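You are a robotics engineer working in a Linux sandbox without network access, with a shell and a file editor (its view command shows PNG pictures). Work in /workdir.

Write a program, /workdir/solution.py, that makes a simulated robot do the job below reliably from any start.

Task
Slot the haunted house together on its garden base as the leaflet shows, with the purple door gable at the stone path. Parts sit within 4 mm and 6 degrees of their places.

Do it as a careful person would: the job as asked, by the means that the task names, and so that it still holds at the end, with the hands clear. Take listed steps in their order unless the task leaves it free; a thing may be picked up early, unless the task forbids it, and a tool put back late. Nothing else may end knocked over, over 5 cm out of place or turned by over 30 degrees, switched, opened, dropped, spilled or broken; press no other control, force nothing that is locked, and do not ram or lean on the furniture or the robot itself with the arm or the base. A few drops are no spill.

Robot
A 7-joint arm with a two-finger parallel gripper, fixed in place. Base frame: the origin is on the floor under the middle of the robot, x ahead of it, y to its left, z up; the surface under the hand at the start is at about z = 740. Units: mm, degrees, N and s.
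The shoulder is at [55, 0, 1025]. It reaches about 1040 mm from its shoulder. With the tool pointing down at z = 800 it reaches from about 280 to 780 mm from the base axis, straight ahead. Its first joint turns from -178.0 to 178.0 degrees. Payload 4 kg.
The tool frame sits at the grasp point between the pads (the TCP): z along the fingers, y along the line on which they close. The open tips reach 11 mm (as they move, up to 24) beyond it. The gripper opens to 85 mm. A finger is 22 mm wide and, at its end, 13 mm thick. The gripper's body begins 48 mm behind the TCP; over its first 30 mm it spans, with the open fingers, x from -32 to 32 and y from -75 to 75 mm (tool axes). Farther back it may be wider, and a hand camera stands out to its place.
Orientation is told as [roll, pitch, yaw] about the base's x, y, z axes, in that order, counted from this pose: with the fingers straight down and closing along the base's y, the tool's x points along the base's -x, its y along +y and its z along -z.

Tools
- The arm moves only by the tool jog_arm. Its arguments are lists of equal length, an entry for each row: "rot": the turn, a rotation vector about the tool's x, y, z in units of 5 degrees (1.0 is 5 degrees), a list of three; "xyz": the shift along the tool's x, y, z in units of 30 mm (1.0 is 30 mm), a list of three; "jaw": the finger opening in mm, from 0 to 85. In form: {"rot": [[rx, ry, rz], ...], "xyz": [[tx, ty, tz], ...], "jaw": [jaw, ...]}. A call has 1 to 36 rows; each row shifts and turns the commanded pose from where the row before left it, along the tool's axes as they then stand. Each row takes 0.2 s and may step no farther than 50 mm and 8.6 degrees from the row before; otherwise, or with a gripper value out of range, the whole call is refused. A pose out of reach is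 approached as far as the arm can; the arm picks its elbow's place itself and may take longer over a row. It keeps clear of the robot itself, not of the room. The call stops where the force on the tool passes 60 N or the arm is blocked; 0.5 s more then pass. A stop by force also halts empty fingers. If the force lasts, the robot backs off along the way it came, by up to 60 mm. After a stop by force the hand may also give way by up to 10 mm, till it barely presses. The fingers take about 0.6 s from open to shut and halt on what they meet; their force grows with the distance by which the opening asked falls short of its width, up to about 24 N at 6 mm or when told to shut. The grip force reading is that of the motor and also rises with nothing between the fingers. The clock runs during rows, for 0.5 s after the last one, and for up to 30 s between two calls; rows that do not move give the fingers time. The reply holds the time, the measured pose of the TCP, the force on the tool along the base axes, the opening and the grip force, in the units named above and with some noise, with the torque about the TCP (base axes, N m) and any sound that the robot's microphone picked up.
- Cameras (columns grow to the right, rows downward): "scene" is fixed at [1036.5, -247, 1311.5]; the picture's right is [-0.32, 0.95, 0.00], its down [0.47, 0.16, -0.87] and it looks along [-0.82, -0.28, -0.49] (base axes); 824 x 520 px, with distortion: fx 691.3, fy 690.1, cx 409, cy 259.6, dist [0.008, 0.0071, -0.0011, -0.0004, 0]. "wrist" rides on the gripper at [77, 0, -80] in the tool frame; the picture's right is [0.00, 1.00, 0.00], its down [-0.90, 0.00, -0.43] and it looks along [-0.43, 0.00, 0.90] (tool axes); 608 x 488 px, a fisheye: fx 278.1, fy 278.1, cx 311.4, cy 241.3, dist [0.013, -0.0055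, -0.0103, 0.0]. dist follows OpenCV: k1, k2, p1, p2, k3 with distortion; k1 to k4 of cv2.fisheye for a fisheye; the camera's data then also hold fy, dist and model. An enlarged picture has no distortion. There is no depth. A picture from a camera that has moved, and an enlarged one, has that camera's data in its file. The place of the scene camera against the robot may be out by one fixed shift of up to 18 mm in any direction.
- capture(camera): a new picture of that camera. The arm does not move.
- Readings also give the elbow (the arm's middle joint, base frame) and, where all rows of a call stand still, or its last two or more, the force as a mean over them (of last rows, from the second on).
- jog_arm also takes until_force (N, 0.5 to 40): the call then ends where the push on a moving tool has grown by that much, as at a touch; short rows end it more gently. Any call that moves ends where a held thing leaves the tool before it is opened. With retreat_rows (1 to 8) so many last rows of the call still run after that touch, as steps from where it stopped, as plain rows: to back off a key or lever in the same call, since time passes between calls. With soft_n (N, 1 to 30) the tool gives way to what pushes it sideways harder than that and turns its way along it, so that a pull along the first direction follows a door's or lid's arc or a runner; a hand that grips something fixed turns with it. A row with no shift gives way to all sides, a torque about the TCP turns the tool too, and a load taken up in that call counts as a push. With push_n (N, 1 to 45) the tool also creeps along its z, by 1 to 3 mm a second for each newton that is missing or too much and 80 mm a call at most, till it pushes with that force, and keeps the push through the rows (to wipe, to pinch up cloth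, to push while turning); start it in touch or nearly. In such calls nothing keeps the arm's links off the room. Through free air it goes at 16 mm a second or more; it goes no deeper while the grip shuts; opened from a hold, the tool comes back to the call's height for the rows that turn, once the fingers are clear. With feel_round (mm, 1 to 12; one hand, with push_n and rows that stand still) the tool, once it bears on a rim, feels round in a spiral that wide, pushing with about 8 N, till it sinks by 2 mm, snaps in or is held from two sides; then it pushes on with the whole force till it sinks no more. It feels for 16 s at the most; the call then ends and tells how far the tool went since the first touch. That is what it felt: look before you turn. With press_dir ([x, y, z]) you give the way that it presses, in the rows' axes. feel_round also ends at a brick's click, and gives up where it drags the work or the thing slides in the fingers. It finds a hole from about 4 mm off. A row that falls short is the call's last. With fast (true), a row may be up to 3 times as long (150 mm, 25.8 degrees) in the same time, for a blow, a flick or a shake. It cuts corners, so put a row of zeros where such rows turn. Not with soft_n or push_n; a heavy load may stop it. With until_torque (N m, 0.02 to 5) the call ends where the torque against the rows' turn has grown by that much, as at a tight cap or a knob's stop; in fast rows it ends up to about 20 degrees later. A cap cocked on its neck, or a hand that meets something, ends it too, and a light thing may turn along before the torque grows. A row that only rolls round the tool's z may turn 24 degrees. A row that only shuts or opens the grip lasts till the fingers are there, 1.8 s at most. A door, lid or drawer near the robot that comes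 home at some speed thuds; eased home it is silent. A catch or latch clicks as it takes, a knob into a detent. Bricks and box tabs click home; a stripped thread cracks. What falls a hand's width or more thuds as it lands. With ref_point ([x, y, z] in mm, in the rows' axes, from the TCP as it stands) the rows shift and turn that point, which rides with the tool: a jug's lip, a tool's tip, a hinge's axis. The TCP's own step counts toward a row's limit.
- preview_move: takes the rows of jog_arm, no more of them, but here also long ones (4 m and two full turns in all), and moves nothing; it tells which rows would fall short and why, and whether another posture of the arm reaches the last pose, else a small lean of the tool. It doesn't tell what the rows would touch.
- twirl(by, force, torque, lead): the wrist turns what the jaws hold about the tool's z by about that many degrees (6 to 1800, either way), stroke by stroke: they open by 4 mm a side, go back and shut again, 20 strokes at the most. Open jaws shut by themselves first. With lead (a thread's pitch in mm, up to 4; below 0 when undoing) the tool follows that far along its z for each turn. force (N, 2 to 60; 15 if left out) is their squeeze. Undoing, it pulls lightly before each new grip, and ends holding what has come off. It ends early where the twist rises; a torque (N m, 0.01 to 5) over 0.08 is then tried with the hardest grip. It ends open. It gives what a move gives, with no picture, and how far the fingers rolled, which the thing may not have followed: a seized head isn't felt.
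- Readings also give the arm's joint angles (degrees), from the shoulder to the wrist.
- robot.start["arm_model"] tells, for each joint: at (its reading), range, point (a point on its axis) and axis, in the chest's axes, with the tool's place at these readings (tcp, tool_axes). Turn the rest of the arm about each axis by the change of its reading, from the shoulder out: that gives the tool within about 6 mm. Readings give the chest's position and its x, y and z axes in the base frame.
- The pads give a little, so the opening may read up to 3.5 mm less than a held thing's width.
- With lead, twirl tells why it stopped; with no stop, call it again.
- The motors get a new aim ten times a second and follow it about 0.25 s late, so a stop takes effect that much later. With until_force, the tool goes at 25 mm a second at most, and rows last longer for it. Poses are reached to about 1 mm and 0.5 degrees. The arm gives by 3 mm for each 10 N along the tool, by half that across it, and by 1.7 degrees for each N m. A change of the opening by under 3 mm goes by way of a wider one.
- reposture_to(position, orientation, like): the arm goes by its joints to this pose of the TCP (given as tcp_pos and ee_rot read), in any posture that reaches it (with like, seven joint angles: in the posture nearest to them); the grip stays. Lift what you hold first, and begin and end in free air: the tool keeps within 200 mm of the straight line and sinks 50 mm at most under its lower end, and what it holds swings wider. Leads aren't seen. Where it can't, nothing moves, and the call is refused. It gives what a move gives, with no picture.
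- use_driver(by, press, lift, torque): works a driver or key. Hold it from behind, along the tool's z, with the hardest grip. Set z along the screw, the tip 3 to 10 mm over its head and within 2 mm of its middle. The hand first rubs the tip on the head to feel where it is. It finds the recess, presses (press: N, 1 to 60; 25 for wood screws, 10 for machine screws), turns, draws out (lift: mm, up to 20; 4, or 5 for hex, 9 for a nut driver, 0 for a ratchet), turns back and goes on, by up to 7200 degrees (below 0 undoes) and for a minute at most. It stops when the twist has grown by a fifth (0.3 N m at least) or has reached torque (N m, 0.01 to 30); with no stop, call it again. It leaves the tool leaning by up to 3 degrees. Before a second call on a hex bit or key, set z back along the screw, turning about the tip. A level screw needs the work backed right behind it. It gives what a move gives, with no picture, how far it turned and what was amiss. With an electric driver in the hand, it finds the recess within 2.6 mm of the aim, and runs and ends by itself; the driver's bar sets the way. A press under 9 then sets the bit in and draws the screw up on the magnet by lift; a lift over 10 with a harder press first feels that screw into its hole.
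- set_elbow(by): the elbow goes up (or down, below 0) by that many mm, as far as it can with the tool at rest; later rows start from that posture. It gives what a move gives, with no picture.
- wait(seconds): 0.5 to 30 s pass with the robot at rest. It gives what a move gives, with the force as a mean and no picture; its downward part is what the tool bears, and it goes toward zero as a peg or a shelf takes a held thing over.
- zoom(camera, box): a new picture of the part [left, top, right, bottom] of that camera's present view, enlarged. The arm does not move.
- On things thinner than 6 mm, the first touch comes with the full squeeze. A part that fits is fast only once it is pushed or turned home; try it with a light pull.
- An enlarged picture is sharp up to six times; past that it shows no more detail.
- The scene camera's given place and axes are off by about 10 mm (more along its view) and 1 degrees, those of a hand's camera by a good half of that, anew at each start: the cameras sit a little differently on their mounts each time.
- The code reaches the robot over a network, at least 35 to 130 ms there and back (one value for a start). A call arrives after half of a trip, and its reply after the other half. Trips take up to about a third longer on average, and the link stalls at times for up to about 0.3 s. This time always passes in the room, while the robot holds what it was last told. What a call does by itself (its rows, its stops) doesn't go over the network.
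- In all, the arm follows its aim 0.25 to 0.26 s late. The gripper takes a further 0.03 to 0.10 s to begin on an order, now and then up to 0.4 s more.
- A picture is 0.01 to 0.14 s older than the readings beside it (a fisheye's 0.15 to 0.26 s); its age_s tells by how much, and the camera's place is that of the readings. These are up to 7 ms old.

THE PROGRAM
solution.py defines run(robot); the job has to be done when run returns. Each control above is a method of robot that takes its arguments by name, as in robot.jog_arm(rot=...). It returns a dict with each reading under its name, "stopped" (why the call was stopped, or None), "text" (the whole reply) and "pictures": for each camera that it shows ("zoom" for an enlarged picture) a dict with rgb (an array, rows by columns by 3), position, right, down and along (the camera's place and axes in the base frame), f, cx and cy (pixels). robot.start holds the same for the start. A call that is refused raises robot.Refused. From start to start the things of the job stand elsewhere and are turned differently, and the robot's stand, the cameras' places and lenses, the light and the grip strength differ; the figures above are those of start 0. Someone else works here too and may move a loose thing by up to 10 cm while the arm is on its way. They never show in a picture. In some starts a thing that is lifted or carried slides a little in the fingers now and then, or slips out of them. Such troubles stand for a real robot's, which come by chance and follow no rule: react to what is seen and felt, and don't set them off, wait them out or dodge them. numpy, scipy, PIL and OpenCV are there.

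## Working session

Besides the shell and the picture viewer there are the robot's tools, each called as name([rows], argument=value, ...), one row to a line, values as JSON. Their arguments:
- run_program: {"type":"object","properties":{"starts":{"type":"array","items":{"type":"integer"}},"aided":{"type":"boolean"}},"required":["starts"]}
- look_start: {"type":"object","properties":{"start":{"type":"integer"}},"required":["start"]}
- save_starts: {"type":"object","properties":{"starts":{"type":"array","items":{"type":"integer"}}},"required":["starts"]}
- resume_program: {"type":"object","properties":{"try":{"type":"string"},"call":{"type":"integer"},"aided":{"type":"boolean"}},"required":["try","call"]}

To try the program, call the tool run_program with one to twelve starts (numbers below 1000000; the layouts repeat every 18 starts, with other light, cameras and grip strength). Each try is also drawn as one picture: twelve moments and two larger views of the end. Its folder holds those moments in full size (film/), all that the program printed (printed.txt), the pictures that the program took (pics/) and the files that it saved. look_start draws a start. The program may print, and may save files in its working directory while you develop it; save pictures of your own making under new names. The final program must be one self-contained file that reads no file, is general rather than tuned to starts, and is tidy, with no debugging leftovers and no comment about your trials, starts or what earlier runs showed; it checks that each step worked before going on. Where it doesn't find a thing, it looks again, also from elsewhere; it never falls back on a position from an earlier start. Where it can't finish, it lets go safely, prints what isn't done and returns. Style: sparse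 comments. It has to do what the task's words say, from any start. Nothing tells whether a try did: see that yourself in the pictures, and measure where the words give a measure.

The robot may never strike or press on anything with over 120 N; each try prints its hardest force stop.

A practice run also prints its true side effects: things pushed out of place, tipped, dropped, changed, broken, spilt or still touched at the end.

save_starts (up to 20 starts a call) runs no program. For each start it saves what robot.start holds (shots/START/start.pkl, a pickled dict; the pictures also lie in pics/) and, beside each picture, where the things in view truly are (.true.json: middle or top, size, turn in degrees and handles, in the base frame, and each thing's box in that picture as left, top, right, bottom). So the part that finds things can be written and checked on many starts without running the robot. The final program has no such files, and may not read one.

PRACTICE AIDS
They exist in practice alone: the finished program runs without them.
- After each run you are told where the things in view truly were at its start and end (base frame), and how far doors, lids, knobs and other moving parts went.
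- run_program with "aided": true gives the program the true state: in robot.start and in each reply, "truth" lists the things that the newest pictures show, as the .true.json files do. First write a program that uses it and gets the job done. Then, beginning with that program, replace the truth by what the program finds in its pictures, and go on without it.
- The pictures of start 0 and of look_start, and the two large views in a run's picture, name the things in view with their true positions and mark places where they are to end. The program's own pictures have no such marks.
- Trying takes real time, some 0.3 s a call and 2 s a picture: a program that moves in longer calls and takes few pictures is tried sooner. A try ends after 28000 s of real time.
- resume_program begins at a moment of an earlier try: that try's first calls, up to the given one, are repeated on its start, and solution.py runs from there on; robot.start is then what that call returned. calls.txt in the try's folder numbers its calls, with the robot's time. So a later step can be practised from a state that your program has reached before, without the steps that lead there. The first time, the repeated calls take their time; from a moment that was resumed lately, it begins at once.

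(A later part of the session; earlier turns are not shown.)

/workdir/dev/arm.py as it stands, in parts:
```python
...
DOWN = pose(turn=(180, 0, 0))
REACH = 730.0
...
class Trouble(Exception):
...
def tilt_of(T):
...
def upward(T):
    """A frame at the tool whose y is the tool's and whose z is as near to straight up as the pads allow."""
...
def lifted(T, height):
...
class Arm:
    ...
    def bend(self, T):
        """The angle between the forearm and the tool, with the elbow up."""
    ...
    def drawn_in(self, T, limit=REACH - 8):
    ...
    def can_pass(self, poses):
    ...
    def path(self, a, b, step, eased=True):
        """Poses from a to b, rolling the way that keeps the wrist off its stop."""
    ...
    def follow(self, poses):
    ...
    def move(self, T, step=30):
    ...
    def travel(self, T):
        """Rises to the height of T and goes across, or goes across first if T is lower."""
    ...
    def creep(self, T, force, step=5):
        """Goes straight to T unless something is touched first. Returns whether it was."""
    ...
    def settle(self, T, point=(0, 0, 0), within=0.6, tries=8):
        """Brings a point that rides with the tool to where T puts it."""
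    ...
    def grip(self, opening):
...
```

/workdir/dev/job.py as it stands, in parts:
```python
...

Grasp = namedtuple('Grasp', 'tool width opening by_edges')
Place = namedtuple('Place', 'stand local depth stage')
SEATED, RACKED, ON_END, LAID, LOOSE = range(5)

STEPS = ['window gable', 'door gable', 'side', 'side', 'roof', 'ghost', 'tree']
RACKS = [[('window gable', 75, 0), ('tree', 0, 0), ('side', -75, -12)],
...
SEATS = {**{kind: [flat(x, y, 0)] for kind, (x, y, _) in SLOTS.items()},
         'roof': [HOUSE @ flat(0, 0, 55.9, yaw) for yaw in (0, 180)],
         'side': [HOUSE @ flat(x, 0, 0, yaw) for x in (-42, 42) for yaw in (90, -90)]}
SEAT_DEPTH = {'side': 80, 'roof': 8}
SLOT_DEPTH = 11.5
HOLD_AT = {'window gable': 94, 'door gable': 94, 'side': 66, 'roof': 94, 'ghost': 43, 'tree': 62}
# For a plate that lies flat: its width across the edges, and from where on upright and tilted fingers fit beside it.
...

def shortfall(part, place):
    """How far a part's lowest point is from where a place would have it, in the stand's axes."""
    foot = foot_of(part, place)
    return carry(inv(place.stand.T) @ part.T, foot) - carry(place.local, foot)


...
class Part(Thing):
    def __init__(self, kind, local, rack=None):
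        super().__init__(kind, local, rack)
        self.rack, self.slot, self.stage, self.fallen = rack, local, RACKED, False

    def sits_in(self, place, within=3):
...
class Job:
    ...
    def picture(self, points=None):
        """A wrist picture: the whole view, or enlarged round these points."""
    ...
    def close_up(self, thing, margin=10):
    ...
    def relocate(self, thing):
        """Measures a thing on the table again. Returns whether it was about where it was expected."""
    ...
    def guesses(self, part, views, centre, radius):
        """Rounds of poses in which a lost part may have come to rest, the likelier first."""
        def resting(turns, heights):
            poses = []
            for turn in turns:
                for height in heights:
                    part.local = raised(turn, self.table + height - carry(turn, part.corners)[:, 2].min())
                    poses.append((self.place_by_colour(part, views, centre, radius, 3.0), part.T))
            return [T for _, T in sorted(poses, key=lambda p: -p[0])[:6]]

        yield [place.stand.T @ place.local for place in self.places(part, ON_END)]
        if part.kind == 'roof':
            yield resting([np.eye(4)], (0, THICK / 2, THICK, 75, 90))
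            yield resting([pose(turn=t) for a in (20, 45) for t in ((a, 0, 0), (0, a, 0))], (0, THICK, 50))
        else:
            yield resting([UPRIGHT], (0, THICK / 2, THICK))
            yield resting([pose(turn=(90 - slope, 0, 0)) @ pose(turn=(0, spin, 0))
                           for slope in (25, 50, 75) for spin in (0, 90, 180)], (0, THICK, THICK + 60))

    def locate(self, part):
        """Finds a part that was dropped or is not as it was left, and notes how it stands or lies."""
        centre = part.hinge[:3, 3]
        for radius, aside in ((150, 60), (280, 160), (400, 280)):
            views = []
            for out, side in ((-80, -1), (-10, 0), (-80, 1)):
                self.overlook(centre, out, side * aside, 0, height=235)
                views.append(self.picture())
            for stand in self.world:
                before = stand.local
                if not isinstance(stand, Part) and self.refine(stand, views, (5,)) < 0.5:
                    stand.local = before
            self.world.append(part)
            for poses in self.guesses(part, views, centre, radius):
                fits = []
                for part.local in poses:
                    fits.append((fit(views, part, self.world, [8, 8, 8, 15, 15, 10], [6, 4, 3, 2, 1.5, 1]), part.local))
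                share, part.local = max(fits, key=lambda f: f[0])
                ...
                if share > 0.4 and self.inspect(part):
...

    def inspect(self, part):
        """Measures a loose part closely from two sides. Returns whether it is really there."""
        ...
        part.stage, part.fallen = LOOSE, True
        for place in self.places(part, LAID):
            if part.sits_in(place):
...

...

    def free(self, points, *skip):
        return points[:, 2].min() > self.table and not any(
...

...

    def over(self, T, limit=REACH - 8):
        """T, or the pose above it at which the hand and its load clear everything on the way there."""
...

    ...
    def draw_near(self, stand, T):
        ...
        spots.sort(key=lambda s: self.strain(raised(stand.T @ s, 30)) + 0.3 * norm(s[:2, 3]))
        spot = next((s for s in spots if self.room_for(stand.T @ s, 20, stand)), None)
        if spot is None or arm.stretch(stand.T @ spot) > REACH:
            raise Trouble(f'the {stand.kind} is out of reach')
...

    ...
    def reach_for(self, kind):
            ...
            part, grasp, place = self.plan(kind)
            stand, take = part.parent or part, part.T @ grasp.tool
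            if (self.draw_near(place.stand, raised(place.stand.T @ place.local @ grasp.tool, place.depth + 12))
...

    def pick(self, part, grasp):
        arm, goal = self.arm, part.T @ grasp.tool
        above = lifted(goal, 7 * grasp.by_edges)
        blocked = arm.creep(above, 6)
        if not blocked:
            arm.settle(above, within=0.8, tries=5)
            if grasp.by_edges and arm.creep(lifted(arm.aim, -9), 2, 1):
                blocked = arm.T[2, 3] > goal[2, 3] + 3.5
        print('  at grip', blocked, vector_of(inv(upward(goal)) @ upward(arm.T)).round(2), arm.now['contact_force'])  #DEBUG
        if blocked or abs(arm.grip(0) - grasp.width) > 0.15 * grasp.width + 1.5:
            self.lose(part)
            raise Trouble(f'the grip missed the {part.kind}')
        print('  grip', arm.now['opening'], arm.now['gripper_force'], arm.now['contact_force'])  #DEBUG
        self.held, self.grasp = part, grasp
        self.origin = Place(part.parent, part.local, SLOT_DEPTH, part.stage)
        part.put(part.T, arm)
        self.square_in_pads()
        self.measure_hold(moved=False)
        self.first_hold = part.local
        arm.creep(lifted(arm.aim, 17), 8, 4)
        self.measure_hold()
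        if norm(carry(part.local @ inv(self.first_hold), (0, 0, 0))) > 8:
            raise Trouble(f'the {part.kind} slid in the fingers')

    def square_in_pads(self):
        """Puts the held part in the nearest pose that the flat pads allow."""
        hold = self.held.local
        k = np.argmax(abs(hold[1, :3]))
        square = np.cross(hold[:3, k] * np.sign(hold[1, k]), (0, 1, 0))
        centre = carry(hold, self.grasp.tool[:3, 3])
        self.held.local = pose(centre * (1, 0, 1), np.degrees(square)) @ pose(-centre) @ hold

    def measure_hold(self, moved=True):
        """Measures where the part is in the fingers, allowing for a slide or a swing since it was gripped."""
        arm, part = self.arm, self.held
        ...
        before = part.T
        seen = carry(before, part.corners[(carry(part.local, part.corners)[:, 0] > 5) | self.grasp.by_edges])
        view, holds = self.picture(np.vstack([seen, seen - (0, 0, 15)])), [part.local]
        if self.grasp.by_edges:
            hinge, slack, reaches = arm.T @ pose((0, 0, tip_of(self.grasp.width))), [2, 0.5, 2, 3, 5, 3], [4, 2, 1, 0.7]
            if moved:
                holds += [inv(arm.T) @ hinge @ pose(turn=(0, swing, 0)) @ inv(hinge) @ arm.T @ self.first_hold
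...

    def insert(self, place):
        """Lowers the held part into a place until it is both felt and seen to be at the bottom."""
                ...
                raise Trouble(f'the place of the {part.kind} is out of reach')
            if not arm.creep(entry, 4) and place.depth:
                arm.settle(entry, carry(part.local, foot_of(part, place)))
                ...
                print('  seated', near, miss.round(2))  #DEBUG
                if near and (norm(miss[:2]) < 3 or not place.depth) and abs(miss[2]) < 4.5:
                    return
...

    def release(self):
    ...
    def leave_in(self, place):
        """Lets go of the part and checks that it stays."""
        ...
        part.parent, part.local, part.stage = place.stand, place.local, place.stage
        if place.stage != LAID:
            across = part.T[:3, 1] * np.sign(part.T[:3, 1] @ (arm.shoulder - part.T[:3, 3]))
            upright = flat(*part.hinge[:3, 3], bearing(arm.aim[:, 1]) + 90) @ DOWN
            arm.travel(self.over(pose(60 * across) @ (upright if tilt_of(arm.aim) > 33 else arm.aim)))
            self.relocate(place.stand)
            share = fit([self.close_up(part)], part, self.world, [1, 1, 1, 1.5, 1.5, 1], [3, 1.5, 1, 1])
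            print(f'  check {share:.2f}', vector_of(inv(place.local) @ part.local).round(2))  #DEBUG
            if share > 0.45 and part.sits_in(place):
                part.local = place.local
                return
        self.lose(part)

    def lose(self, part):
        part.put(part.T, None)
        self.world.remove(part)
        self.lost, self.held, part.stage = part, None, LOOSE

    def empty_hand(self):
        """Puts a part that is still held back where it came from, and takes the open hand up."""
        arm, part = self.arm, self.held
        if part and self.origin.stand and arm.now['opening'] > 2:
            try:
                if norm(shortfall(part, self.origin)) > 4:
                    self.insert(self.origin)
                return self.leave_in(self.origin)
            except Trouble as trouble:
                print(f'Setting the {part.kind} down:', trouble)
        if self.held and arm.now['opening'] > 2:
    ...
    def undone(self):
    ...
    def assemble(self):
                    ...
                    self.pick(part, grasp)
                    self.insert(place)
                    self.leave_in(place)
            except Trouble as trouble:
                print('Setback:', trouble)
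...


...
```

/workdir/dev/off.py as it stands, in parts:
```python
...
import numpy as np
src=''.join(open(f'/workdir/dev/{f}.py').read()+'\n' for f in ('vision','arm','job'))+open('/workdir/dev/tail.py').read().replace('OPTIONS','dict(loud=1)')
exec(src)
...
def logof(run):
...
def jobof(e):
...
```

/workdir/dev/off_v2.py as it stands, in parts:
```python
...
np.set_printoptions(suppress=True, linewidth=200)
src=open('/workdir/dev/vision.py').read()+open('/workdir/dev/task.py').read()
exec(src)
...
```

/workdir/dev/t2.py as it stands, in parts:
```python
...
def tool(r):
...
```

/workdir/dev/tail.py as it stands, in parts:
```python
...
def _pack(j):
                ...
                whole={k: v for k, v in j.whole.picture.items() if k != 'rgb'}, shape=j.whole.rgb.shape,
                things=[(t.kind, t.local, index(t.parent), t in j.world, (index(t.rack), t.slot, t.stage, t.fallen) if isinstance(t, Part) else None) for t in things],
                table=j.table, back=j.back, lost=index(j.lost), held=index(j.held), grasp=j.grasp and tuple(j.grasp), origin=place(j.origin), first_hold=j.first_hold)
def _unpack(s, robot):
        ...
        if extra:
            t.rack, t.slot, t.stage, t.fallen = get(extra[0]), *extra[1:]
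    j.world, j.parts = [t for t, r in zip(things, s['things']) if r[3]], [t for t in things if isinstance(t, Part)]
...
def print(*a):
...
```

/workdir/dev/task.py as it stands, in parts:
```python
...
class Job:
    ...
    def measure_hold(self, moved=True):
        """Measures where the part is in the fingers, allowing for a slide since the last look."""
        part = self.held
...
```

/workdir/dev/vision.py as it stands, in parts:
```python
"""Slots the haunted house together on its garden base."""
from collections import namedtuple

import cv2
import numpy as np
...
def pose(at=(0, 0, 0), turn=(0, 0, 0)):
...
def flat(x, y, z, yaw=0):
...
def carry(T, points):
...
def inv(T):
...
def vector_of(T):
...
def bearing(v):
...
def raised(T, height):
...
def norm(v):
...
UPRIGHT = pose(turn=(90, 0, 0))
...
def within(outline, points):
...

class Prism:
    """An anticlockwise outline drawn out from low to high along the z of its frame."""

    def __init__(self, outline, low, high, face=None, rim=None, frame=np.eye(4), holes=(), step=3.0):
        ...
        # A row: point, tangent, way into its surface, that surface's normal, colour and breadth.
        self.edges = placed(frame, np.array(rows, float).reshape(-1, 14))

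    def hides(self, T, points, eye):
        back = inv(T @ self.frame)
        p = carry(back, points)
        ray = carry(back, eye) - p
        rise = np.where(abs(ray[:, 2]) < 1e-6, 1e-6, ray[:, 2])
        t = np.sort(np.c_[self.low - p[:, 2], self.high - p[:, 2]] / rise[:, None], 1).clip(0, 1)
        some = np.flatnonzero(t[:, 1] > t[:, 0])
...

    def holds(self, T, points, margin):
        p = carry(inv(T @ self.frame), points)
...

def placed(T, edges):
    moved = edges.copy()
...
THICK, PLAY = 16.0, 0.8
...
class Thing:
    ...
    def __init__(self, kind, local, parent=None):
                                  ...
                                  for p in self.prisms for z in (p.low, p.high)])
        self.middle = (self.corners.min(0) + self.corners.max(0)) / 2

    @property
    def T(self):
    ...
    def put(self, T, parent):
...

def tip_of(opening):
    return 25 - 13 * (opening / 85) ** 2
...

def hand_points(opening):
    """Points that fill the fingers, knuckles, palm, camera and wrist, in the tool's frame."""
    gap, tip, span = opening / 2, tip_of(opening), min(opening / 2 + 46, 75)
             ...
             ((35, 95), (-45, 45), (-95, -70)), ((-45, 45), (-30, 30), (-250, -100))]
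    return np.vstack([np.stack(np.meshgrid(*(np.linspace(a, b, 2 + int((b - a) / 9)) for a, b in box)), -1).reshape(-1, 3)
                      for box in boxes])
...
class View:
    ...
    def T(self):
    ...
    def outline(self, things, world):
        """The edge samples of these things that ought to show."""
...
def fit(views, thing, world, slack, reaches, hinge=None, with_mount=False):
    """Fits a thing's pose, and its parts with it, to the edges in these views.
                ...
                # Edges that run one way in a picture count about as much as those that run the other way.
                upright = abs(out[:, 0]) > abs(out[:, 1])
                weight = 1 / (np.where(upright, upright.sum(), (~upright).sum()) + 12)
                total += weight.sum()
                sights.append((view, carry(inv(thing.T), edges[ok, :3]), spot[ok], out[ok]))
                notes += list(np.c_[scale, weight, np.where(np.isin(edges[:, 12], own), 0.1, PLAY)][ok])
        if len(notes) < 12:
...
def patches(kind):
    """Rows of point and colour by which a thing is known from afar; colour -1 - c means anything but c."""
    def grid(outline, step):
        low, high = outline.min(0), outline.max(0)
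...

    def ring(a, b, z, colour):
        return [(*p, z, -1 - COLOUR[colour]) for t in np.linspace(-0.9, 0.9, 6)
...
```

View /workdir/dev/m.png

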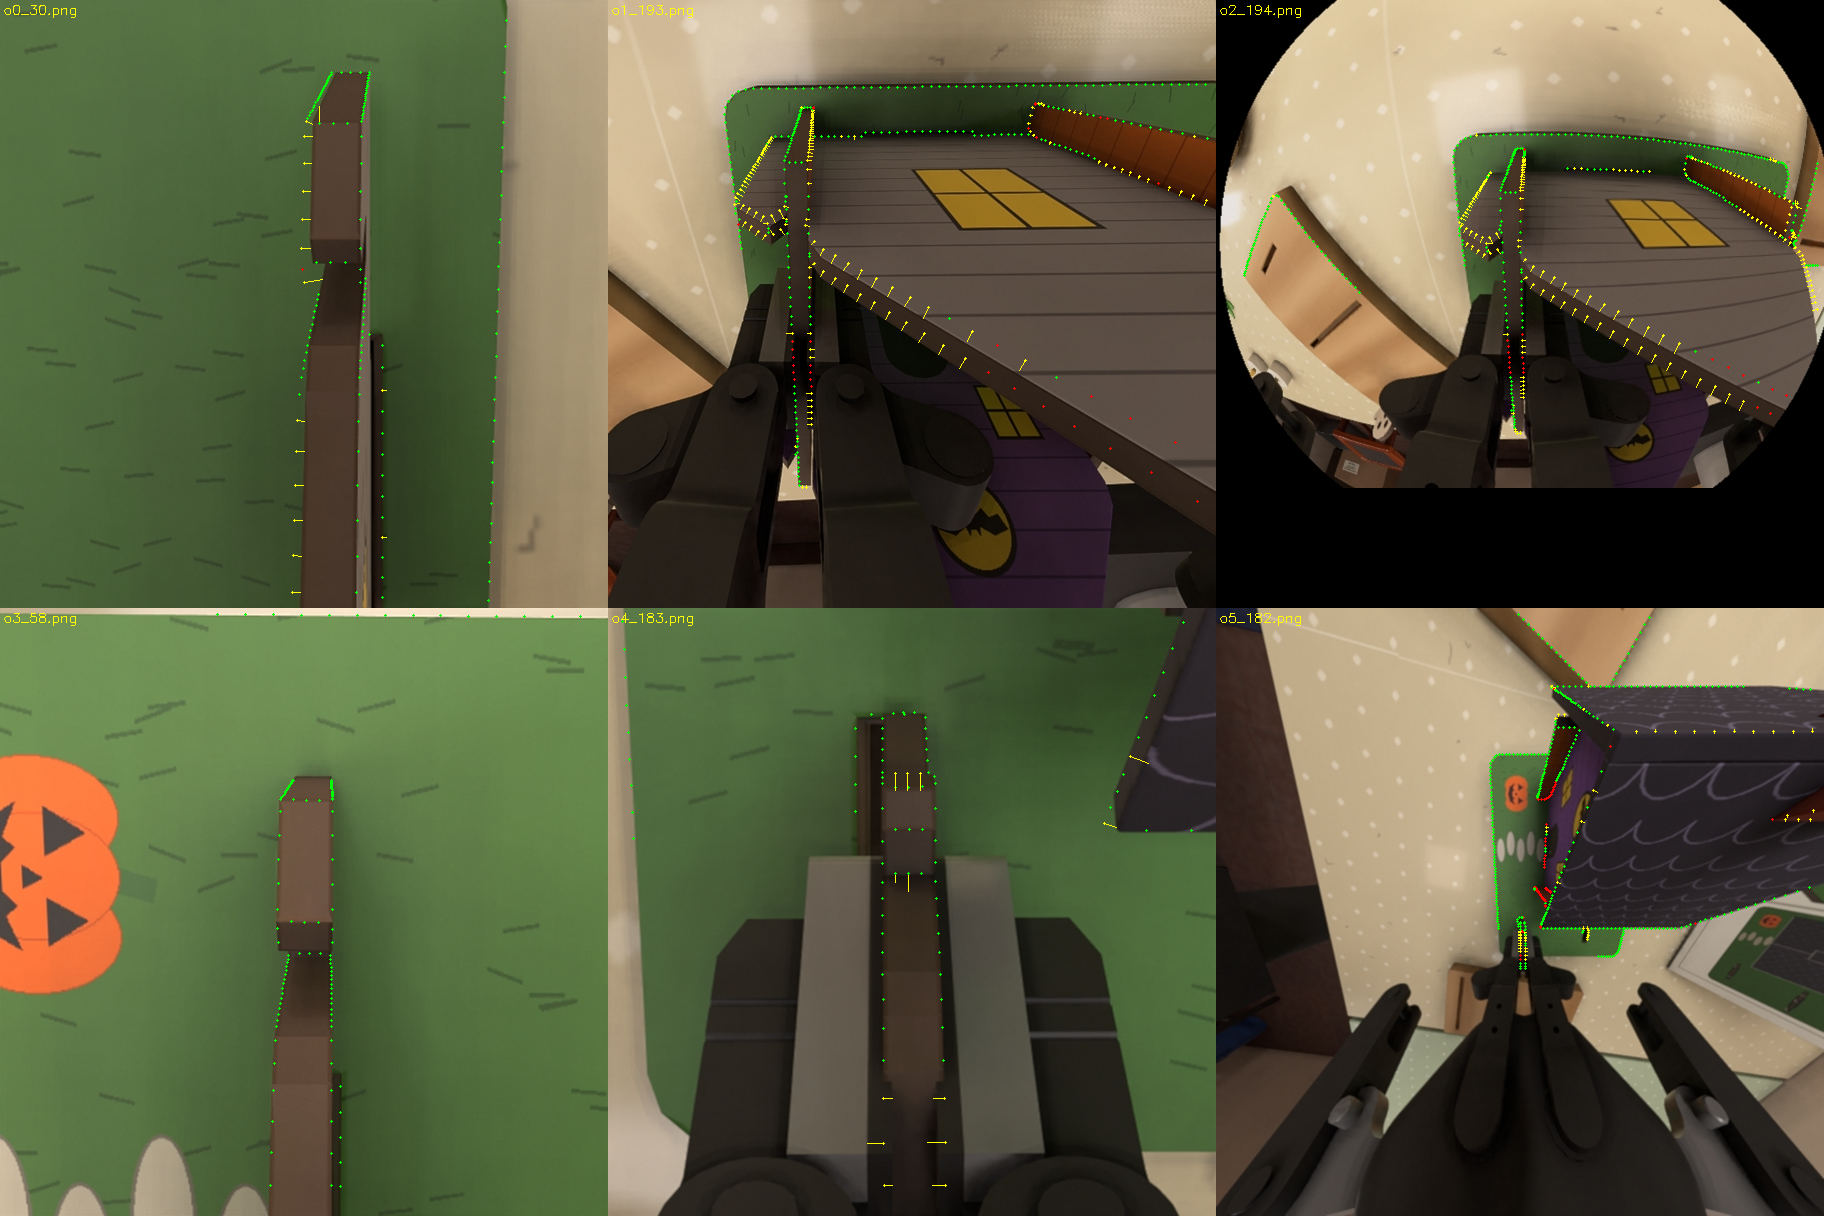

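```bash
cd /workdir; cp dev/job.py dev/job_v3.py; cp dev/vision.py dev/vision_v3.py; python3 - <<'E'
s=open('dev/vision.py').read()
def rep(a,b,cnt=1):
    global s
    assert s.count(a)>=1,a
    s=s.replace(a,b)
a=s.index("    def holds(self, T, points, margin):"); b=s.index("def placed(T, edges):")
s=s[:a].rstrip()+"\n\n\n"+s[b:]
rep("""        self.edges = placed(frame, np.array(rows, float).reshape(-1, 14))
""","""        self.edges = placed(frame, np.array(rows, float).reshape(-1, 14))

    def skin(self):
        rim = np.vstack([np.linspace(a, b, int(norm(b - a) / 3) + 2) for a, b in zip(self.outline, np.roll(self.outline, -1, 0))])
        layers = [(grid(self.outline, 3, 1), z) for z in (self.low, self.high)]
        layers += [(rim, z) for z in np.linspace(self.low, self.high, int((self.high - self.low) / 4.1) + 2)]
        return carry(self.frame, np.vstack([np.c_[points, np.full(len(points), z)] for points, z in layers]))
""")
rep("""class Prism:
""","""def grid(outline, step, inset=4):
    low, high = outline.min(0), outline.max(0)
    xs, ys = (np.linspace(a + inset, b - inset, int((b - a) / step) + 1) for a, b in zip(low, high))
    points = np.array([(x, y) for x in xs for y in ys])
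    return points[within(outline, points)]


class Prism:
""")
a=s.index("    def grid(outline, step):"); b=s.index("    def ring(a, b, z, colour):")
s=s[:a]+s[b:]
rep("""        self.middle = (self.corners.min(0) + self.corners.max(0)) / 2
""","""        self.middle = (self.corners.min(0) + self.corners.max(0)) / 2
        self.skin = np.vstack([prism.skin() for prism in self.prisms])
""")
rep("""def tip_of(opening):""",'''class Relief:
    """The height of the highest thing over each spot of the table."""

    def __init__(self, things, centre, floor):
        self.corner, self.map = centre[:2] - 700, np.full((700, 700), floor, np.float32)
        for thing in things:
            points = carry(thing.T, thing.skin)
            np.maximum.at(self.map, self.cells(points), points[:, 2])
        self.map = cv2.dilate(self.map, np.ones((3, 3)))

    def cells(self, points):
        return tuple(np.moveaxis(((points[..., :2] - self.corner) / 2).astype(int).clip(0, 699), -1, 0))

    def gaps(self, points):
        return points[..., 2] - self.map[self.cells(points)]


def tip_of(opening):''')
rep("def hand_points(opening):","@cache\ndef hand_points(opening):")
rep("2 + int((b - a) / 9)","2 + int((b - a) / 8)")
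rep("from collections import namedtuple\n","from collections import namedtuple\nfrom functools import cache\n")
rep("""                upright = abs(out[:, 0]) > abs(out[:, 1])
                weight = 1 / (np.where(upright, upright.sum(), (~upright).sum()) + 12)
""","""                upright, mine = abs(out[:, 0]) > abs(out[:, 1]), np.isin(edges[:, 12], own)
                weight = np.where(mine, 1, 0.3)
                weight /= np.where(upright, weight[upright].sum(), weight[~upright].sum()) + 12
""")
rep("np.where(np.isin(edges[:, 12], own), 0.1, PLAY)","np.where(mine, 0.1, PLAY)")
open('dev/vision.py','w').write(s)

s=open('dev/job.py').read()
a=s.index("Grasp = namedtuple"); b=s.index("STEPS = [")
s=s[:a]+"""Grasp = namedtuple('Grasp', 'tool width opening way')
Place = namedtuple('Place', 'stand local depth stage')
FACES, EDGES, SCOOP = range(3)
SEATED, RACKED, LOOSE = range(3)

"""+s[b:]
a=s.index("HOLD_AT = {"); b=s.index("def shortfall(")
s=s[:a]+'''# Where the fingertips may reach to on a part's faces; the first is the usual hold.
GABLE_TIPS = [(0, 69), (0, 107), (22, 78), (-22, 78)]
TIPS = {'window gable': GABLE_TIPS, 'door gable': GABLE_TIPS, 'side': [(0, 41), (0, 57), (30, 50), (-30, 50)],
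        'roof': [(0, 69)], 'ghost': [(0, 18), (0, 41)], 'tree': [(0, 37), (0, 74)]}
# Where a plate has edges for both pads: the middle, the way across and the width.
GABLE_SPANS = [(53.5, 35.4, 0, 70.9), (-53.5, 35.4, 0, 70.9), (0, -13.5, 90, 40), (0, 83.2, 90, 79.4)]
SPANS = {'window gable': GABLE_SPANS, 'door gable': GABLE_SPANS, 'side': [(x, 35, 0, 70) for x in (0, 22, -22, 52, -52)],
         'ghost': [(0, 22, 0, 66.9), (0, 8, 90, 34), (0, 47, 90, 29.5), (0, -13.5, 90, 22)],
         'tree': [(0, 25, 90, 13.5), (0, -13.5, 90, 22)]}
SCOOP_SLOPE, OVERHANG = 40, 21
FREE_SPOTS = {'base': [(0, 15), (30, -10), (60, -10), (85, -10), (10, -55), (-60, -55), (60, 62)],
              'rack': [(x, y) for x in (-35, 0, 35) for y in (-50, -37, 37, 50)]}


def grasps(part, way):
    """The holds of one sort: on the faces or the chimney, across the edges of a lying plate, or under its top end."""
    if way == FACES:
        width, most = 20 if part.kind == 'roof' else 4, 56 if part.fallen else 32
        return [Grasp(flat(x, 0, z + 25, yaw) @ DOWN @ pose((0, 0, 25 * (k > 0)), (0, lean, 0)) @ pose((0, 0, -25 * (k > 0))),
                      width, width + (20 if part.stage == LOOSE else 28), way)
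                for k, (x, z) in enumerate(TIPS[part.kind][:None if part.stage == LOOSE else 1])
                for yaw in range(0, 360, 90 if part.kind == 'roof' else 180) for lean in range(-most, most + 1, 4)]
    if way == EDGES:
        return [Grasp(flat(x, 0, z, face) @ UPRIGHT @ flat(0, 0, tip_of(min(width + 11, 85)) - 2, across + yaw) @ DOWN,
                      width, min(width + 11, 85), way)
                for x, z, across, width in SPANS.get(part.kind, []) for face in (0, 180) for yaw in (0, 180)]
    return [Grasp(flat(0, 0, part.corners[:, 2].max() - depth + 25, yaw) @ DOWN, 4, 24, way)
            for depth in (20, 14, 9.5) for yaw in (0, 180) if part.kind != 'roof']


def propped(part, T, share=1.0):
    """A lying plate's pose when it has been tipped about its foot, by this share of the way to the scoop's slope."""
    up = np.sign(T[2, 1])
    foot = np.array([0, -2 * up, part.corners[:, 2].min()])
    angle = share * (SCOOP_SLOPE - np.degrees(np.arcsin(T[2, 2])))
    return T @ pose(foot, (-up * angle, 0, 0)) @ pose(-foot)


def way_in(part, T, grasp):
    """The poses of the open hand from where it comes down on a part at T to where it shuts."""
    if grasp.way != SCOOP:
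        return [T @ grasp.tool]
    up, lift = np.sign(T[2, 1]), (grasp.opening - grasp.width) / 2
    end, final = (0, -2 * up, part.corners[:, 2].max()), propped(part, T)
    hand, ahead = final @ pose((0, up * lift, -1)) @ grasp.tool, -T[:3, 2]
    shares = np.linspace(0, 1 - 1.4 * lift / np.ptp(part.corners[:, 2]), 14)
    arc = [pose(carry(propped(part, T, t), end) - carry(final, end) + (1 + 6 * t) * ahead) @ hand for t in shares]
    return [pose(-4 * ahead) @ arc[0]] + arc


'''+s[b:]
rep("self.rack, self.slot, self.stage, self.fallen = rack, local, RACKED, False","self.rack, self.slot, self.stage, self.fallen, self.failed = rack, local, RACKED, False, []")
rep("self.places(part, ON_END)]","self.places(part)]")
rep("for place in self.places(part, LAID):","for place in self.places(part):")
a=s.index("    def free(self, points, *skip):"); b=s.index("    def over(self, T, limit")
s=s[:a]+'''    def relief(self, *skip):
        return Relief([thing for thing in self.world if thing not in skip], self.base.T[:3, 3], self.table)

    def room_for(self, T, opening, relief):
        """Whether the hand can come down to T."""
        return all(relief.gaps(carry(lifted(T, height), hand_points(opening))).min() > 0 for height in (2, 25, 50, 80))

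    def strain(self, T):
        """A cost that grows with the tool's tilt, towards the limits of the arm, and towards the leaflet."""
        stretch, twist, tilt = self.arm.stretch(T), abs(self.arm.twist(T)), tilt_of(T)
        _, behind, height = carry(inv(self.back) @ T, (0, 0, -self.arm.hand))
        return (1.5 * max(stretch - REACH + 25, 0) + 10 * max(stretch - REACH, 0) + 50 * (stretch > REACH)
                + 2 * max(330 - stretch, 0) + 0.05 * twist + 2 * max(twist - 140, 0) + 100 * max(twist - 170, 0)
                + 10 * max(self.arm.bend(T) - 110, 0) + 0.5 * tilt + 3 * max(tilt - 50, 0)
                + (tilt > 25) * max(behind - 80 - 0.4 * height, 0))

    def takes(self, part, T, way, relief):
        """The grasps of one sort that suit a part at T, with their costs."""
        if way == SCOOP and (abs(T[2, 0]) > 0.14 or not -0.05 < T[2, 2] < 0.6):
            return
        for k, grasp in enumerate(grasps(part, way)):
            poses = way_in(part, T, grasp)
            if tilt_of(poses[0]) > 60 or part.stage == LOOSE and self.arm.stretch(poses[0]) > REACH:
                continue
            if all(self.room_for(P, grasp.opening, relief) for P in poses[:2] + poses[2::6]):
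                cost = self.strain(lifted(poses[0], 20)) + 30 * sum(np.allclose(grasp.tool, tool) for tool in part.failed)
                if way == SCOOP:
                    cost += 0.1 * norm(carry(inv(self.back) @ poses[0], (0, 0, -100))[:2])
                yield cost + k * (0.05 if way == FACES else 1) * (part.stage == LOOSE), grasp

    def places(self, part):
        """The slots in which a part can stand: its seats that are still free, and its place in the rack."""
        taken = [p.local[:3, 3] for p in self.parts if p.kind == part.kind and p.stage == SEATED and p is not part]
        flips = [flat(0, 0, 0, yaw) for yaw in ((0, 180) if part.fallen else (0,))]
        return ([Place(self.base, seat @ flip, SEAT_DEPTH.get(part.kind, SLOT_DEPTH), SEATED)
                 for seat in SEATS[part.kind] for flip in flips if all(norm(seat[:3, 3] - p) > 20 for p in taken)]
                + [Place(part.rack, part.slot @ flip, SLOT_DEPTH, RACKED) for flip in flips if part.rack])

    def ledges(self, part, relief):
        """Places where a plate can lie with its top end over an edge and a finger can get under it, with their costs."""
        lying = pose((0, OVERHANG, 2), (-90, 0, 0)) @ flat(0, 0, -part.corners[:, 2].max(), 180 * (part.T[2, 1] < 0)) @ flat(0, 0, 0, 180)
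        foot = part.corners[part.corners[:, 2] < part.corners[:, 2].min() + 1]
        for stand in [thing for thing in self.world if thing.kind in FREE_SPOTS]:
            for side in range(4):
                along, out = stand.corners.max(0)[[side % 2, 1 - side % 2]]
                for x in np.linspace(25 - along, along - 25, int(along / 15)):
                    for yaw in (-25, 0, 25):
                        place = Place(stand, flat(0, 0, 0, 90 * side) @ flat(x, out, 0, yaw) @ lying, 0, LOOSE)
                        there = stand.T @ place.local
                        if relief.gaps(carry(there, foot)).max() < 5 and relief.gaps(carry(there, 1.04 * part.skin)).min() > -1:
                            costs = [cost for cost, _ in self.takes(part, there, SCOOP, relief)]
                            if costs:
                                yield min(costs), place

    def arch(self, a, b, part, hold, opening, relief):
        """How far above the line from a to b the hand and its load have to pass."""
        points = np.vstack([hand_points(opening), carry(hold, part.skin[::3])])
        return 12 - min(relief.gaps(carry(T, points)).min() for T in self.arm.path(a, b, 10, eased=False))

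    def moves(self, part):
        """The grasps and places by which a part can be brought on, the easiest first."""
        relief, options = self.relief(part), []
        takes = [take for way in (FACES, SCOOP) for take in self.takes(part, part.T, way, relief)]
        for place in self.places(part):
            for cost, grasp in takes if place.stage < part.stage else []:
                give = place.stand.T @ place.local @ grasp.tool
                if tilt_of(give) < 58 and self.room_for(give, grasp.opening, relief):
                    cost += self.strain(raised(give, place.depth + 12)) + 40 * place.stage
                    if part.kind == 'roof':
                        cost += 2 * tilt_of(give) + 25 * abs(grasp.tool[0, 1])
                    options.append((cost, grasp, place))
        takes = list(self.takes(part, part.T, EDGES, relief)) if part.stage == LOOSE else []
        for later, place in sorted(self.ledges(part, relief), key=lambda ledge: ledge[0])[:60] if takes else []:
            for cost, grasp in takes:
                take, give = part.T @ grasp.tool, place.stand.T @ place.local @ grasp.tool
                if tilt_of(give) < 5 and self.arm.stretch(give) < REACH and self.room_for(give, grasp.opening, relief):
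                    height = self.arch(take, give, part, inv(grasp.tool), grasp.opening, relief)
                    options.append((cost + later + self.strain(give) + 60 + 0.5 * height + 0.1 * norm(give[:3, 3] - take[:3, 3]), grasp, place))
        return sorted(options, key=lambda option: option[0])

    def plan(self, kind):
        """The part of this kind to handle next, how to hold it and where to put it."""
        waiting = [p for p in self.parts if p.kind == kind and p.stage != SEATED]
        options = []
        for part in [p for p in waiting if p.stage == max(q.stage for q in waiting)]:
            for cost, grasp, place in self.moves(part)[:15]:
                take, give = way_in(part, part.T, grasp)[0], place.stand.T @ place.local @ grasp.tool
                if not part.fallen or self.arm.can_pass([self.over(take), self.arm.drawn_in(take, REACH), self.over(take),
                                                         self.over(give), self.arm.drawn_in(give, REACH)]):
                    options.append((cost, part, grasp, place))
                    print(f'plan {kind} cost {cost:.0f} stage {part.stage}>{place.stage} on {place.stand.kind} way {grasp.way} {grasp.width} at', grasp.tool[::2, 3].round(), 'tilt', round(tilt_of(take)), round(tilt_of(give)), 'stretch', round(self.arm.stretch(take)), round(self.arm.stretch(give)), 'twist', round(self.arm.twist(take)), round(self.arm.twist(give)))  #DEBUG
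                    break
        if not options:
            raise Trouble(f'there is no room for the hand at the {kind}')
        return min(options, key=lambda o: o[0])[1:]

'''+s[b:]
rep("""        spot = next((s for s in spots if self.room_for(stand.T @ s, 20, stand)), None)
""","""        relief = self.relief(stand)
        spot = next((s for s in spots if self.room_for(stand.T @ s, 20, relief)), None)
""")
rep("stand, take = part.parent or part, part.T @ grasp.tool","stand, take = part.parent or part, way_in(part, part.T, grasp)[0]")
a=s.index("    def pick(self, part, grasp):"); b=s.index("    def square_in_pads(self):")
s=s[:a]+'''    def pick(self, part, grasp):
        """Takes a part with the open hand that is over it, and lifts it a little."""
        arm, (goal, *arc) = self.arm, way_in(part, part.T, grasp)
        above = lifted(goal, 0 if grasp.way == FACES else 7)
        blocked = arm.creep(above, 6)
        if not blocked:
            arm.settle(above, within=0.8, tries=5)
            if grasp.way != FACES and arm.creep(lifted(arm.aim, -9), 2, 1):
                blocked = (inv(goal) @ arm.T)[2, 3] < -2.5
                arm.aim = lifted(arm.aim, max(tip_of(grasp.width) - tip_of(grasp.opening) - 1, 0))
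        print('  at grip', blocked, vector_of(inv(goal) @ arm.T).round(2), arm.now['contact_force'])  #DEBUG
        if arc and not blocked:
            arm.follow([raised(T, (arm.T - goal)[2, 3] * (k == 0)) for k, T in enumerate(arc)])
            part.local = propped(part, part.T)
        if blocked or abs(arm.grip(0) - grasp.width) > 0.1 * grasp.width + 1.5:
            part.failed.append(grasp.tool)
            self.lose(part)
            raise Trouble(f'the grip missed the {part.kind}')
        print('  grip', arm.now['opening'], arm.now['gripper_force'], arm.now['contact_force'])  #DEBUG
        self.held, self.grasp = part, grasp
        self.origin = Place(part.parent, part.local, SLOT_DEPTH, part.stage)
        part.put(part.T, arm)
        self.square_in_pads()
        self.first_hold = part.local
        self.measure_hold(moved=bool(arc))
        self.first_hold = part.local
        arm.creep(lifted(arm.aim, 17), 8, 4)
        self.measure_hold()
        if self.origin.stand and norm(carry(part.local @ inv(self.first_hold), (0, 0, 0))) > 8:
            raise Trouble(f'the {part.kind} slid in the fingers')

'''+s[b:]
a=s.index("        seen = carry(before, part.corners["); b=s.index("        fits = []\n        for part.local in holds:")
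s=s[:a]+'''        seen = carry(before, part.corners[(carry(part.local, part.corners)[:, 0] > 5) | (self.grasp.way == EDGES)])
        view, holds = self.picture(np.vstack([seen, seen - (0, 0, 15)])), [part.local]
        if self.grasp.way == EDGES:
            hinge, slack, reaches = arm.T @ pose((0, 0, tip_of(self.grasp.width))), [2, 0.5, 1, 2, 4, 3], [4, 2, 1, 0.7]
        else:
            hinge, reaches = upward(arm.T), [1.8, 1, 0.6, 0.5]
            slack = [3] * 6 if part.kind == 'roof' else [0.3, 0.3, 3, 0.3, 0.3, 0.3] if moved else [1, 0.3, 0.2, 0.3, 0.3, 0.3]
            if moved:
                bite = 25 - carry(self.first_hold, part.corners)[:, 2].min()
                holds = [inv(arm.T) @ lifted(arm.T, -slide) @ self.first_hold for slide in np.arange(-8, bite, 4)]
'''+s[b:]
rep('allowing for a slide or a swing since','allowing for a slide since')
rep("if not arm.creep(entry, 4) and place.depth:","if not arm.creep(entry, 4):")
rep("if near and (norm(miss[:2]) < 3 or not place.depth) and abs(miss[2]) < 4.5:","if near and norm(miss[:2]) < 3 and -7 < miss[2] < 5.5:")
rep("""        if self.grasp.by_edges:
            arm.move(arm.aim @ pose((0, 0, -30)), 8)
""","")
a=s.index("        if place.stage != LAID:\n"); b=s.index("    def lose(self, part):")
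s=s[:a]+'''        across = part.T[:3, 1] * np.sign(part.T[:3, 1] @ (arm.shoulder - part.T[:3, 3]))
        upright = flat(*part.hinge[:3, 3], bearing(arm.aim[:, 1]) + 90) @ DOWN
        arm.travel(self.over(pose(60 * across) @ (upright if tilt_of(arm.aim) > 33 else arm.aim)))
        self.relocate(place.stand)
        share = fit([self.close_up(part)], part, self.world, [1, 1, 1, 1.5, 1.5, 1], [3, 1.5, 1, 1])
        print(f'  check {share:.2f}', vector_of(inv(place.local) @ part.local).round(2))  #DEBUG
        if share > 0.45 and part.sits_in(place):
            part.local = place.local
        else:
            self.lose(part)

    def lay(self, place):
        """Carries a plate that is held by its edges low over the table, and lays it down."""
        arm, part = self.arm, self.held
        goal = place.stand.T @ place.local @ inv(part.local)
        height = self.arch(arm.aim, goal, part, part.local, self.grasp.opening, self.relief(part))
        corners = [arm.aim, raised(arm.aim, height), raised(goal, height)]
        arm.follow([arm.drawn_in(T, REACH) for a, b in zip(corners, corners[1:]) for T in arm.path(a, b, 25)])
        arm.creep(raised(goal, 8), 4)
        arm.creep(raised(goal, -5), 2, 1.5)
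        print('  laid', height, shortfall(part, place).round(2), arm.now['opening'])  #DEBUG
        self.release()
        if not self.inspect(part):
            self.lose(part)

'''+s[b:]
rep("""                    self.insert(place)
                    self.leave_in(place)
            except""","""                    if grasp.way == EDGES:
                        self.lay(place)
                    else:
                        self.insert(place)
                        self.leave_in(place)
            except""")
rep("@ inv(self.first_hold)\n            arm.travel(self.over(back))","@ inv(self.first_hold)\n            arm.travel(self.over(back))")
open('dev/job.py','w').write(s)

s=open('dev/tail.py').read()
rep("t.stage, t.fallen) if isinstance","t.stage, t.fallen, t.failed) if isinstance")
rep("t.rack, t.slot, t.stage, t.fallen = get(extra[0]), *extra[1:]","t.rack, t.slot, t.stage, t.fallen, t.failed = get(extra[0]), *(list(extra[1:]) + [[]])[:4]\n            t.stage = min(t.stage, LOOSE)")
open('dev/tail.py','w').write(s)
E
cat dev/t13.py; cat > dev/t14.py <<'E'
"""t14.py run n kind: plan from a logged state"""
import sys,time; sys.path.insert(0,'/workdir/dev')
from off import *
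L=logof(sys.argv[1]); j=jobof(L[int(sys.argv[2])]); t=time.time()
try: part,g,pl=j.plan(sys.argv[3] if len(sys.argv)>3 else j.undone()[0]); print(vector_of(pl.local).round(), part.T[:3,1].round(2), (pl.stand.T@pl.local)[:3,1].round(2))
except Trouble as e: print(e)
print(time.time()-t)
E
for a in "015_start10 39" "015_start10 61" "015_start10 85" "015_start10 113" "015_start2 42" "015_start2 78" "015_start2 130" "015_start2 16" "015_start15 16" "015_start15 178"; do python3 dev/t14.py $a; done
```

```text
import sys,time; sys.path.insert(0,'/workdir/dev')
from t6 import *
import off
rng=np.random.default_rng(int(sys.argv[1])); off._OPT['loud']=0
lines=[]
off.print=lambda *a:lines.append(' '.join(map(str,a)))
for trial in range(int(sys.argv[2])):
    job=None
    while not job: s=rng.integers(18); job=make(s)
    k=rng.choice([0,1,2,3,5,6])
    for kind in STEPS[:k]:
        part,g,place=job.plan(kind); part.parent,part.local,part.stage=place.stand,place.local,place.stage
    part,g,place=job.plan(STEPS[k]); ends=[part.T[:2,3],(place.stand.T@place.local)[:2,3]]
    for _ in range(200):
        t=np.clip(rng.uniform(-.5,1.5),0,1); xy=ends[0]*(1-t)+ends[1]*t+rng.normal(0,35,2)
        on=[x for x in job.world if x.kind in('base','rack') and x.prisms[0].holds(x.T,np.array([[*xy,750.]]),-5)]
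        T=flat(*xy,758 if on else 742,rng.uniform(0,360))@pose(turn=(90,0,0))@pose(-part.middle)
        part.parent,part.local=None,T
        if job.room_to_lie(part,raised(T,0)): break
    else: continue
    part.stage,part.fallen=LOOSE,True; lines.clear(); t=time.time(); seq=[]
    try:
        while part.stage:
            part,g,place=job.plan(part.kind); part.put(place.stand.T@place.local,place.stand if place.stage<LAID else None); part.stage=place.stage
    except Trouble as e: lines.append('FAIL '+str(e))
    print(s,part.kind,'on',on[0].kind if on else 'table',round(norm(xy)),f'{time.time()-t:.0f}s |',' | '.join(l.split('cost ')[-1].replace('stage ','').replace('edges ','').split(' twist')[0] for l in lines),flush=True)
plan window gable cost 135 stage 2>2 on base way 1 70.9 at [-54.  35.] tilt 0 0 stretch 580 636 twist -22 -12
[15. 26.  2. 90.  0. -0.] [0. 0. 1.] [ 0. -0.  1.]
0.6620824337005615
plan window gable cost 138 stage 2>2 on base way 1 70.9 at [-54.  35.] tilt 0 0 stretch 612 642 twist -19 -12
[15. 26.  2. 90.  0. -0.] [-0. -0.  1.] [ 0. -0.  1.]
0.6288719177246094
plan window gable cost 141 stage 2>2 on base way 1 70.9 at [-54.  35.] tilt 0 0 stretch 653 652 twist -41 -14
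[15. 26.  2. 90.  0. -0.] [0. 0. 1.] [ 0. -0.  1.]
0.6294374465942383
there is no room for the hand at the window gable
0.03473806381225586
plan window gable cost 130 stage 2>2 on base way 1 70.9 at [54. 35.] tilt 0 0 stretch 614 612 twist -108 72
[ 75. -26.   2.  -0. 127. 127.] [-0.  0.  1.] [-0. -0.  1.]
1.2884399890899658
plan window gable cost 128 stage 2>2 on base way 1 70.9 at [-54.  35.] tilt 0 0 stretch 608 622 twist -45 49
[-58. -17.   2.  25. 113. 113.] [0. 0. 1.] [-0. -0.  1.]
1.7306745052337646
plan window gable cost 141 stage 2>2 on base way 1 70.9 at [-54.  35.] tilt 10 0 stretch 511 622 twist -34 49
[-58. -17.   2.  25. 113. 113.] [-0.02  0.18  0.98] [-0. -0.  1.]
1.0250625610351562
plan window gable cost 8 stage 1>0 on base way 0 4 at [ 0. 94.] tilt 0 0 stretch 676 566 twist -86 76
[-28.  56.   0.   0.   0.   0.] [ 0.08 -1.    0.  ] [-0.09  1.    0.  ]
0.20197558403015137
plan window gable cost 371 stage 1>0 on base way 0 4 at [ 0. 94.] tilt 28 28 stretch 653 748 twist 89 83
[-28.  56.   0.   0.   0.   0.] [-0.04 -1.    0.  ] [ 0.21 -0.98  0.  ]
0.17595410346984863
plan ghost cost 10 stage 1>0 on base way 0 4 at [ 0. 43.] tilt 0 0 stretch 620 614 twist -114 -90
[ 60. -48.   0.   0.   0.   0.] [ 0.29 -0.96  0.  ] [ 0.21 -0.98  0.  ]
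0.1359267234802246
```

```bash
cd /workdir; ls; ls dev runs; wc -l dev/*.py; cat dev/mk.py
```

```text
__pycache__
dev
pics
runs
shots
solution.py
start0
dev:
arm.py
dbg.py
ev.py
exp_drag.py
fit1.py
fit2.py
fit3.py
head.py
hs.npy
job.py
job_v3.py
lib.py
m.png
m2.png
mk.py
mont.py
off.py
off_v2.py
r_bare_tree.png
r_door_gable.png
r_ghost.png
r_house_side.png
r_window_gable.png
reach.py
show.py
slip.py
survey.py
sv0.png
sv1.png
t1.py
t10.py
t11.py
t12.py
t13.py
t14.py
t2.py
t3.py
t4.py
t5.py
t6.py
t7.py
t8.py
t9.py
tail.py
task.py
task_v1.py
task_v2.py
v1.py
v2.py
vision.py
vision_v2.py
vision_v3.py
wv0.png
wv1.png
x.npy

runs:
002_start1
003_start1
004_start7
005_start7
006_start7
007_start7
008_start7
009_start7
010_start16
011_start0
011_start10
011_start15
011_start9
012_start1
012_start11
012_start12
012_start13
012_start14
012_start2
012_start3
012_start4
012_start5
012_start6
012_start8
012_start9
013_start7
014_start13
014_start7
015_start0
015_start10
015_start12
015_start15
015_start16
015_start17
015_start2
015_start4
   181 dev/arm.py
    12 dev/dbg.py
    34 dev/ev.py
    31 dev/exp_drag.py
    35 dev/fit1.py
    38 dev/fit2.py
    13 dev/fit3.py
    33 dev/head.py
   653 dev/job.py
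   597 dev/job_v3.py
    30 dev/lib.py
    13 dev/mk.py
     9 dev/mont.py
    21 dev/off.py
    44 dev/off_v2.py
    13 dev/reach.py
    10 dev/show.py
    21 dev/slip.py
    17 dev/survey.py
    11 dev/t1.py
    32 dev/t10.py
    30 dev/t11.py
    27 dev/t12.py
    26 dev/t13.py
     7 dev/t14.py
    43 dev/t2.py
    63 dev/t3.py
    12 dev/t4.py
    23 dev/t5.py
    33 dev/t6.py
     7 dev/t7.py
    13 dev/t8.py
    23 dev/t9.py
   158 dev/tail.py
   514 dev/task.py
   425 dev/task_v1.py
   514 dev/task_v2.py
    11 dev/v1.py
    18 dev/v2.py
   493 dev/vision.py
   437 dev/vision_v2.py
   472 dev/vision_v3.py
  5197 total
#!/usr/bin/env python3
"""mk.py final | mk.py "dict(...)" [run call]"""
import sys,glob,pickle,zlib,base64,py_compile
src='\n\n'.join(open(f'/workdir/dev/{f}.py').read().strip()+'\n' for f in ('vision','arm','job'))
a=sys.argv[1:]
if a and a[0]=='final': src=''.join(l for l in src.splitlines(True) if '#DEBUG' not in l)
else:
    opt=eval(a[0]) if a else {}
    if len(a)>1:
        d=a[1] if '/' in a[1] else glob.glob(f'/workdir/runs/{a[1]}*')[0]; L={e['n']:e for e in pickle.load(open(d+'/log.pkl','rb'))}
        n=int(a[2]); opt.update(n=n,state=base64.b64encode(zlib.compress(L[n+1]['state'])).decode())
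    src+=open('/workdir/dev/tail.py').read().replace('OPTIONS',repr(opt))
open('/workdir/solution.py','w').write(src); py_compile.compile('/workdir/solution.py',doraise=True)
```

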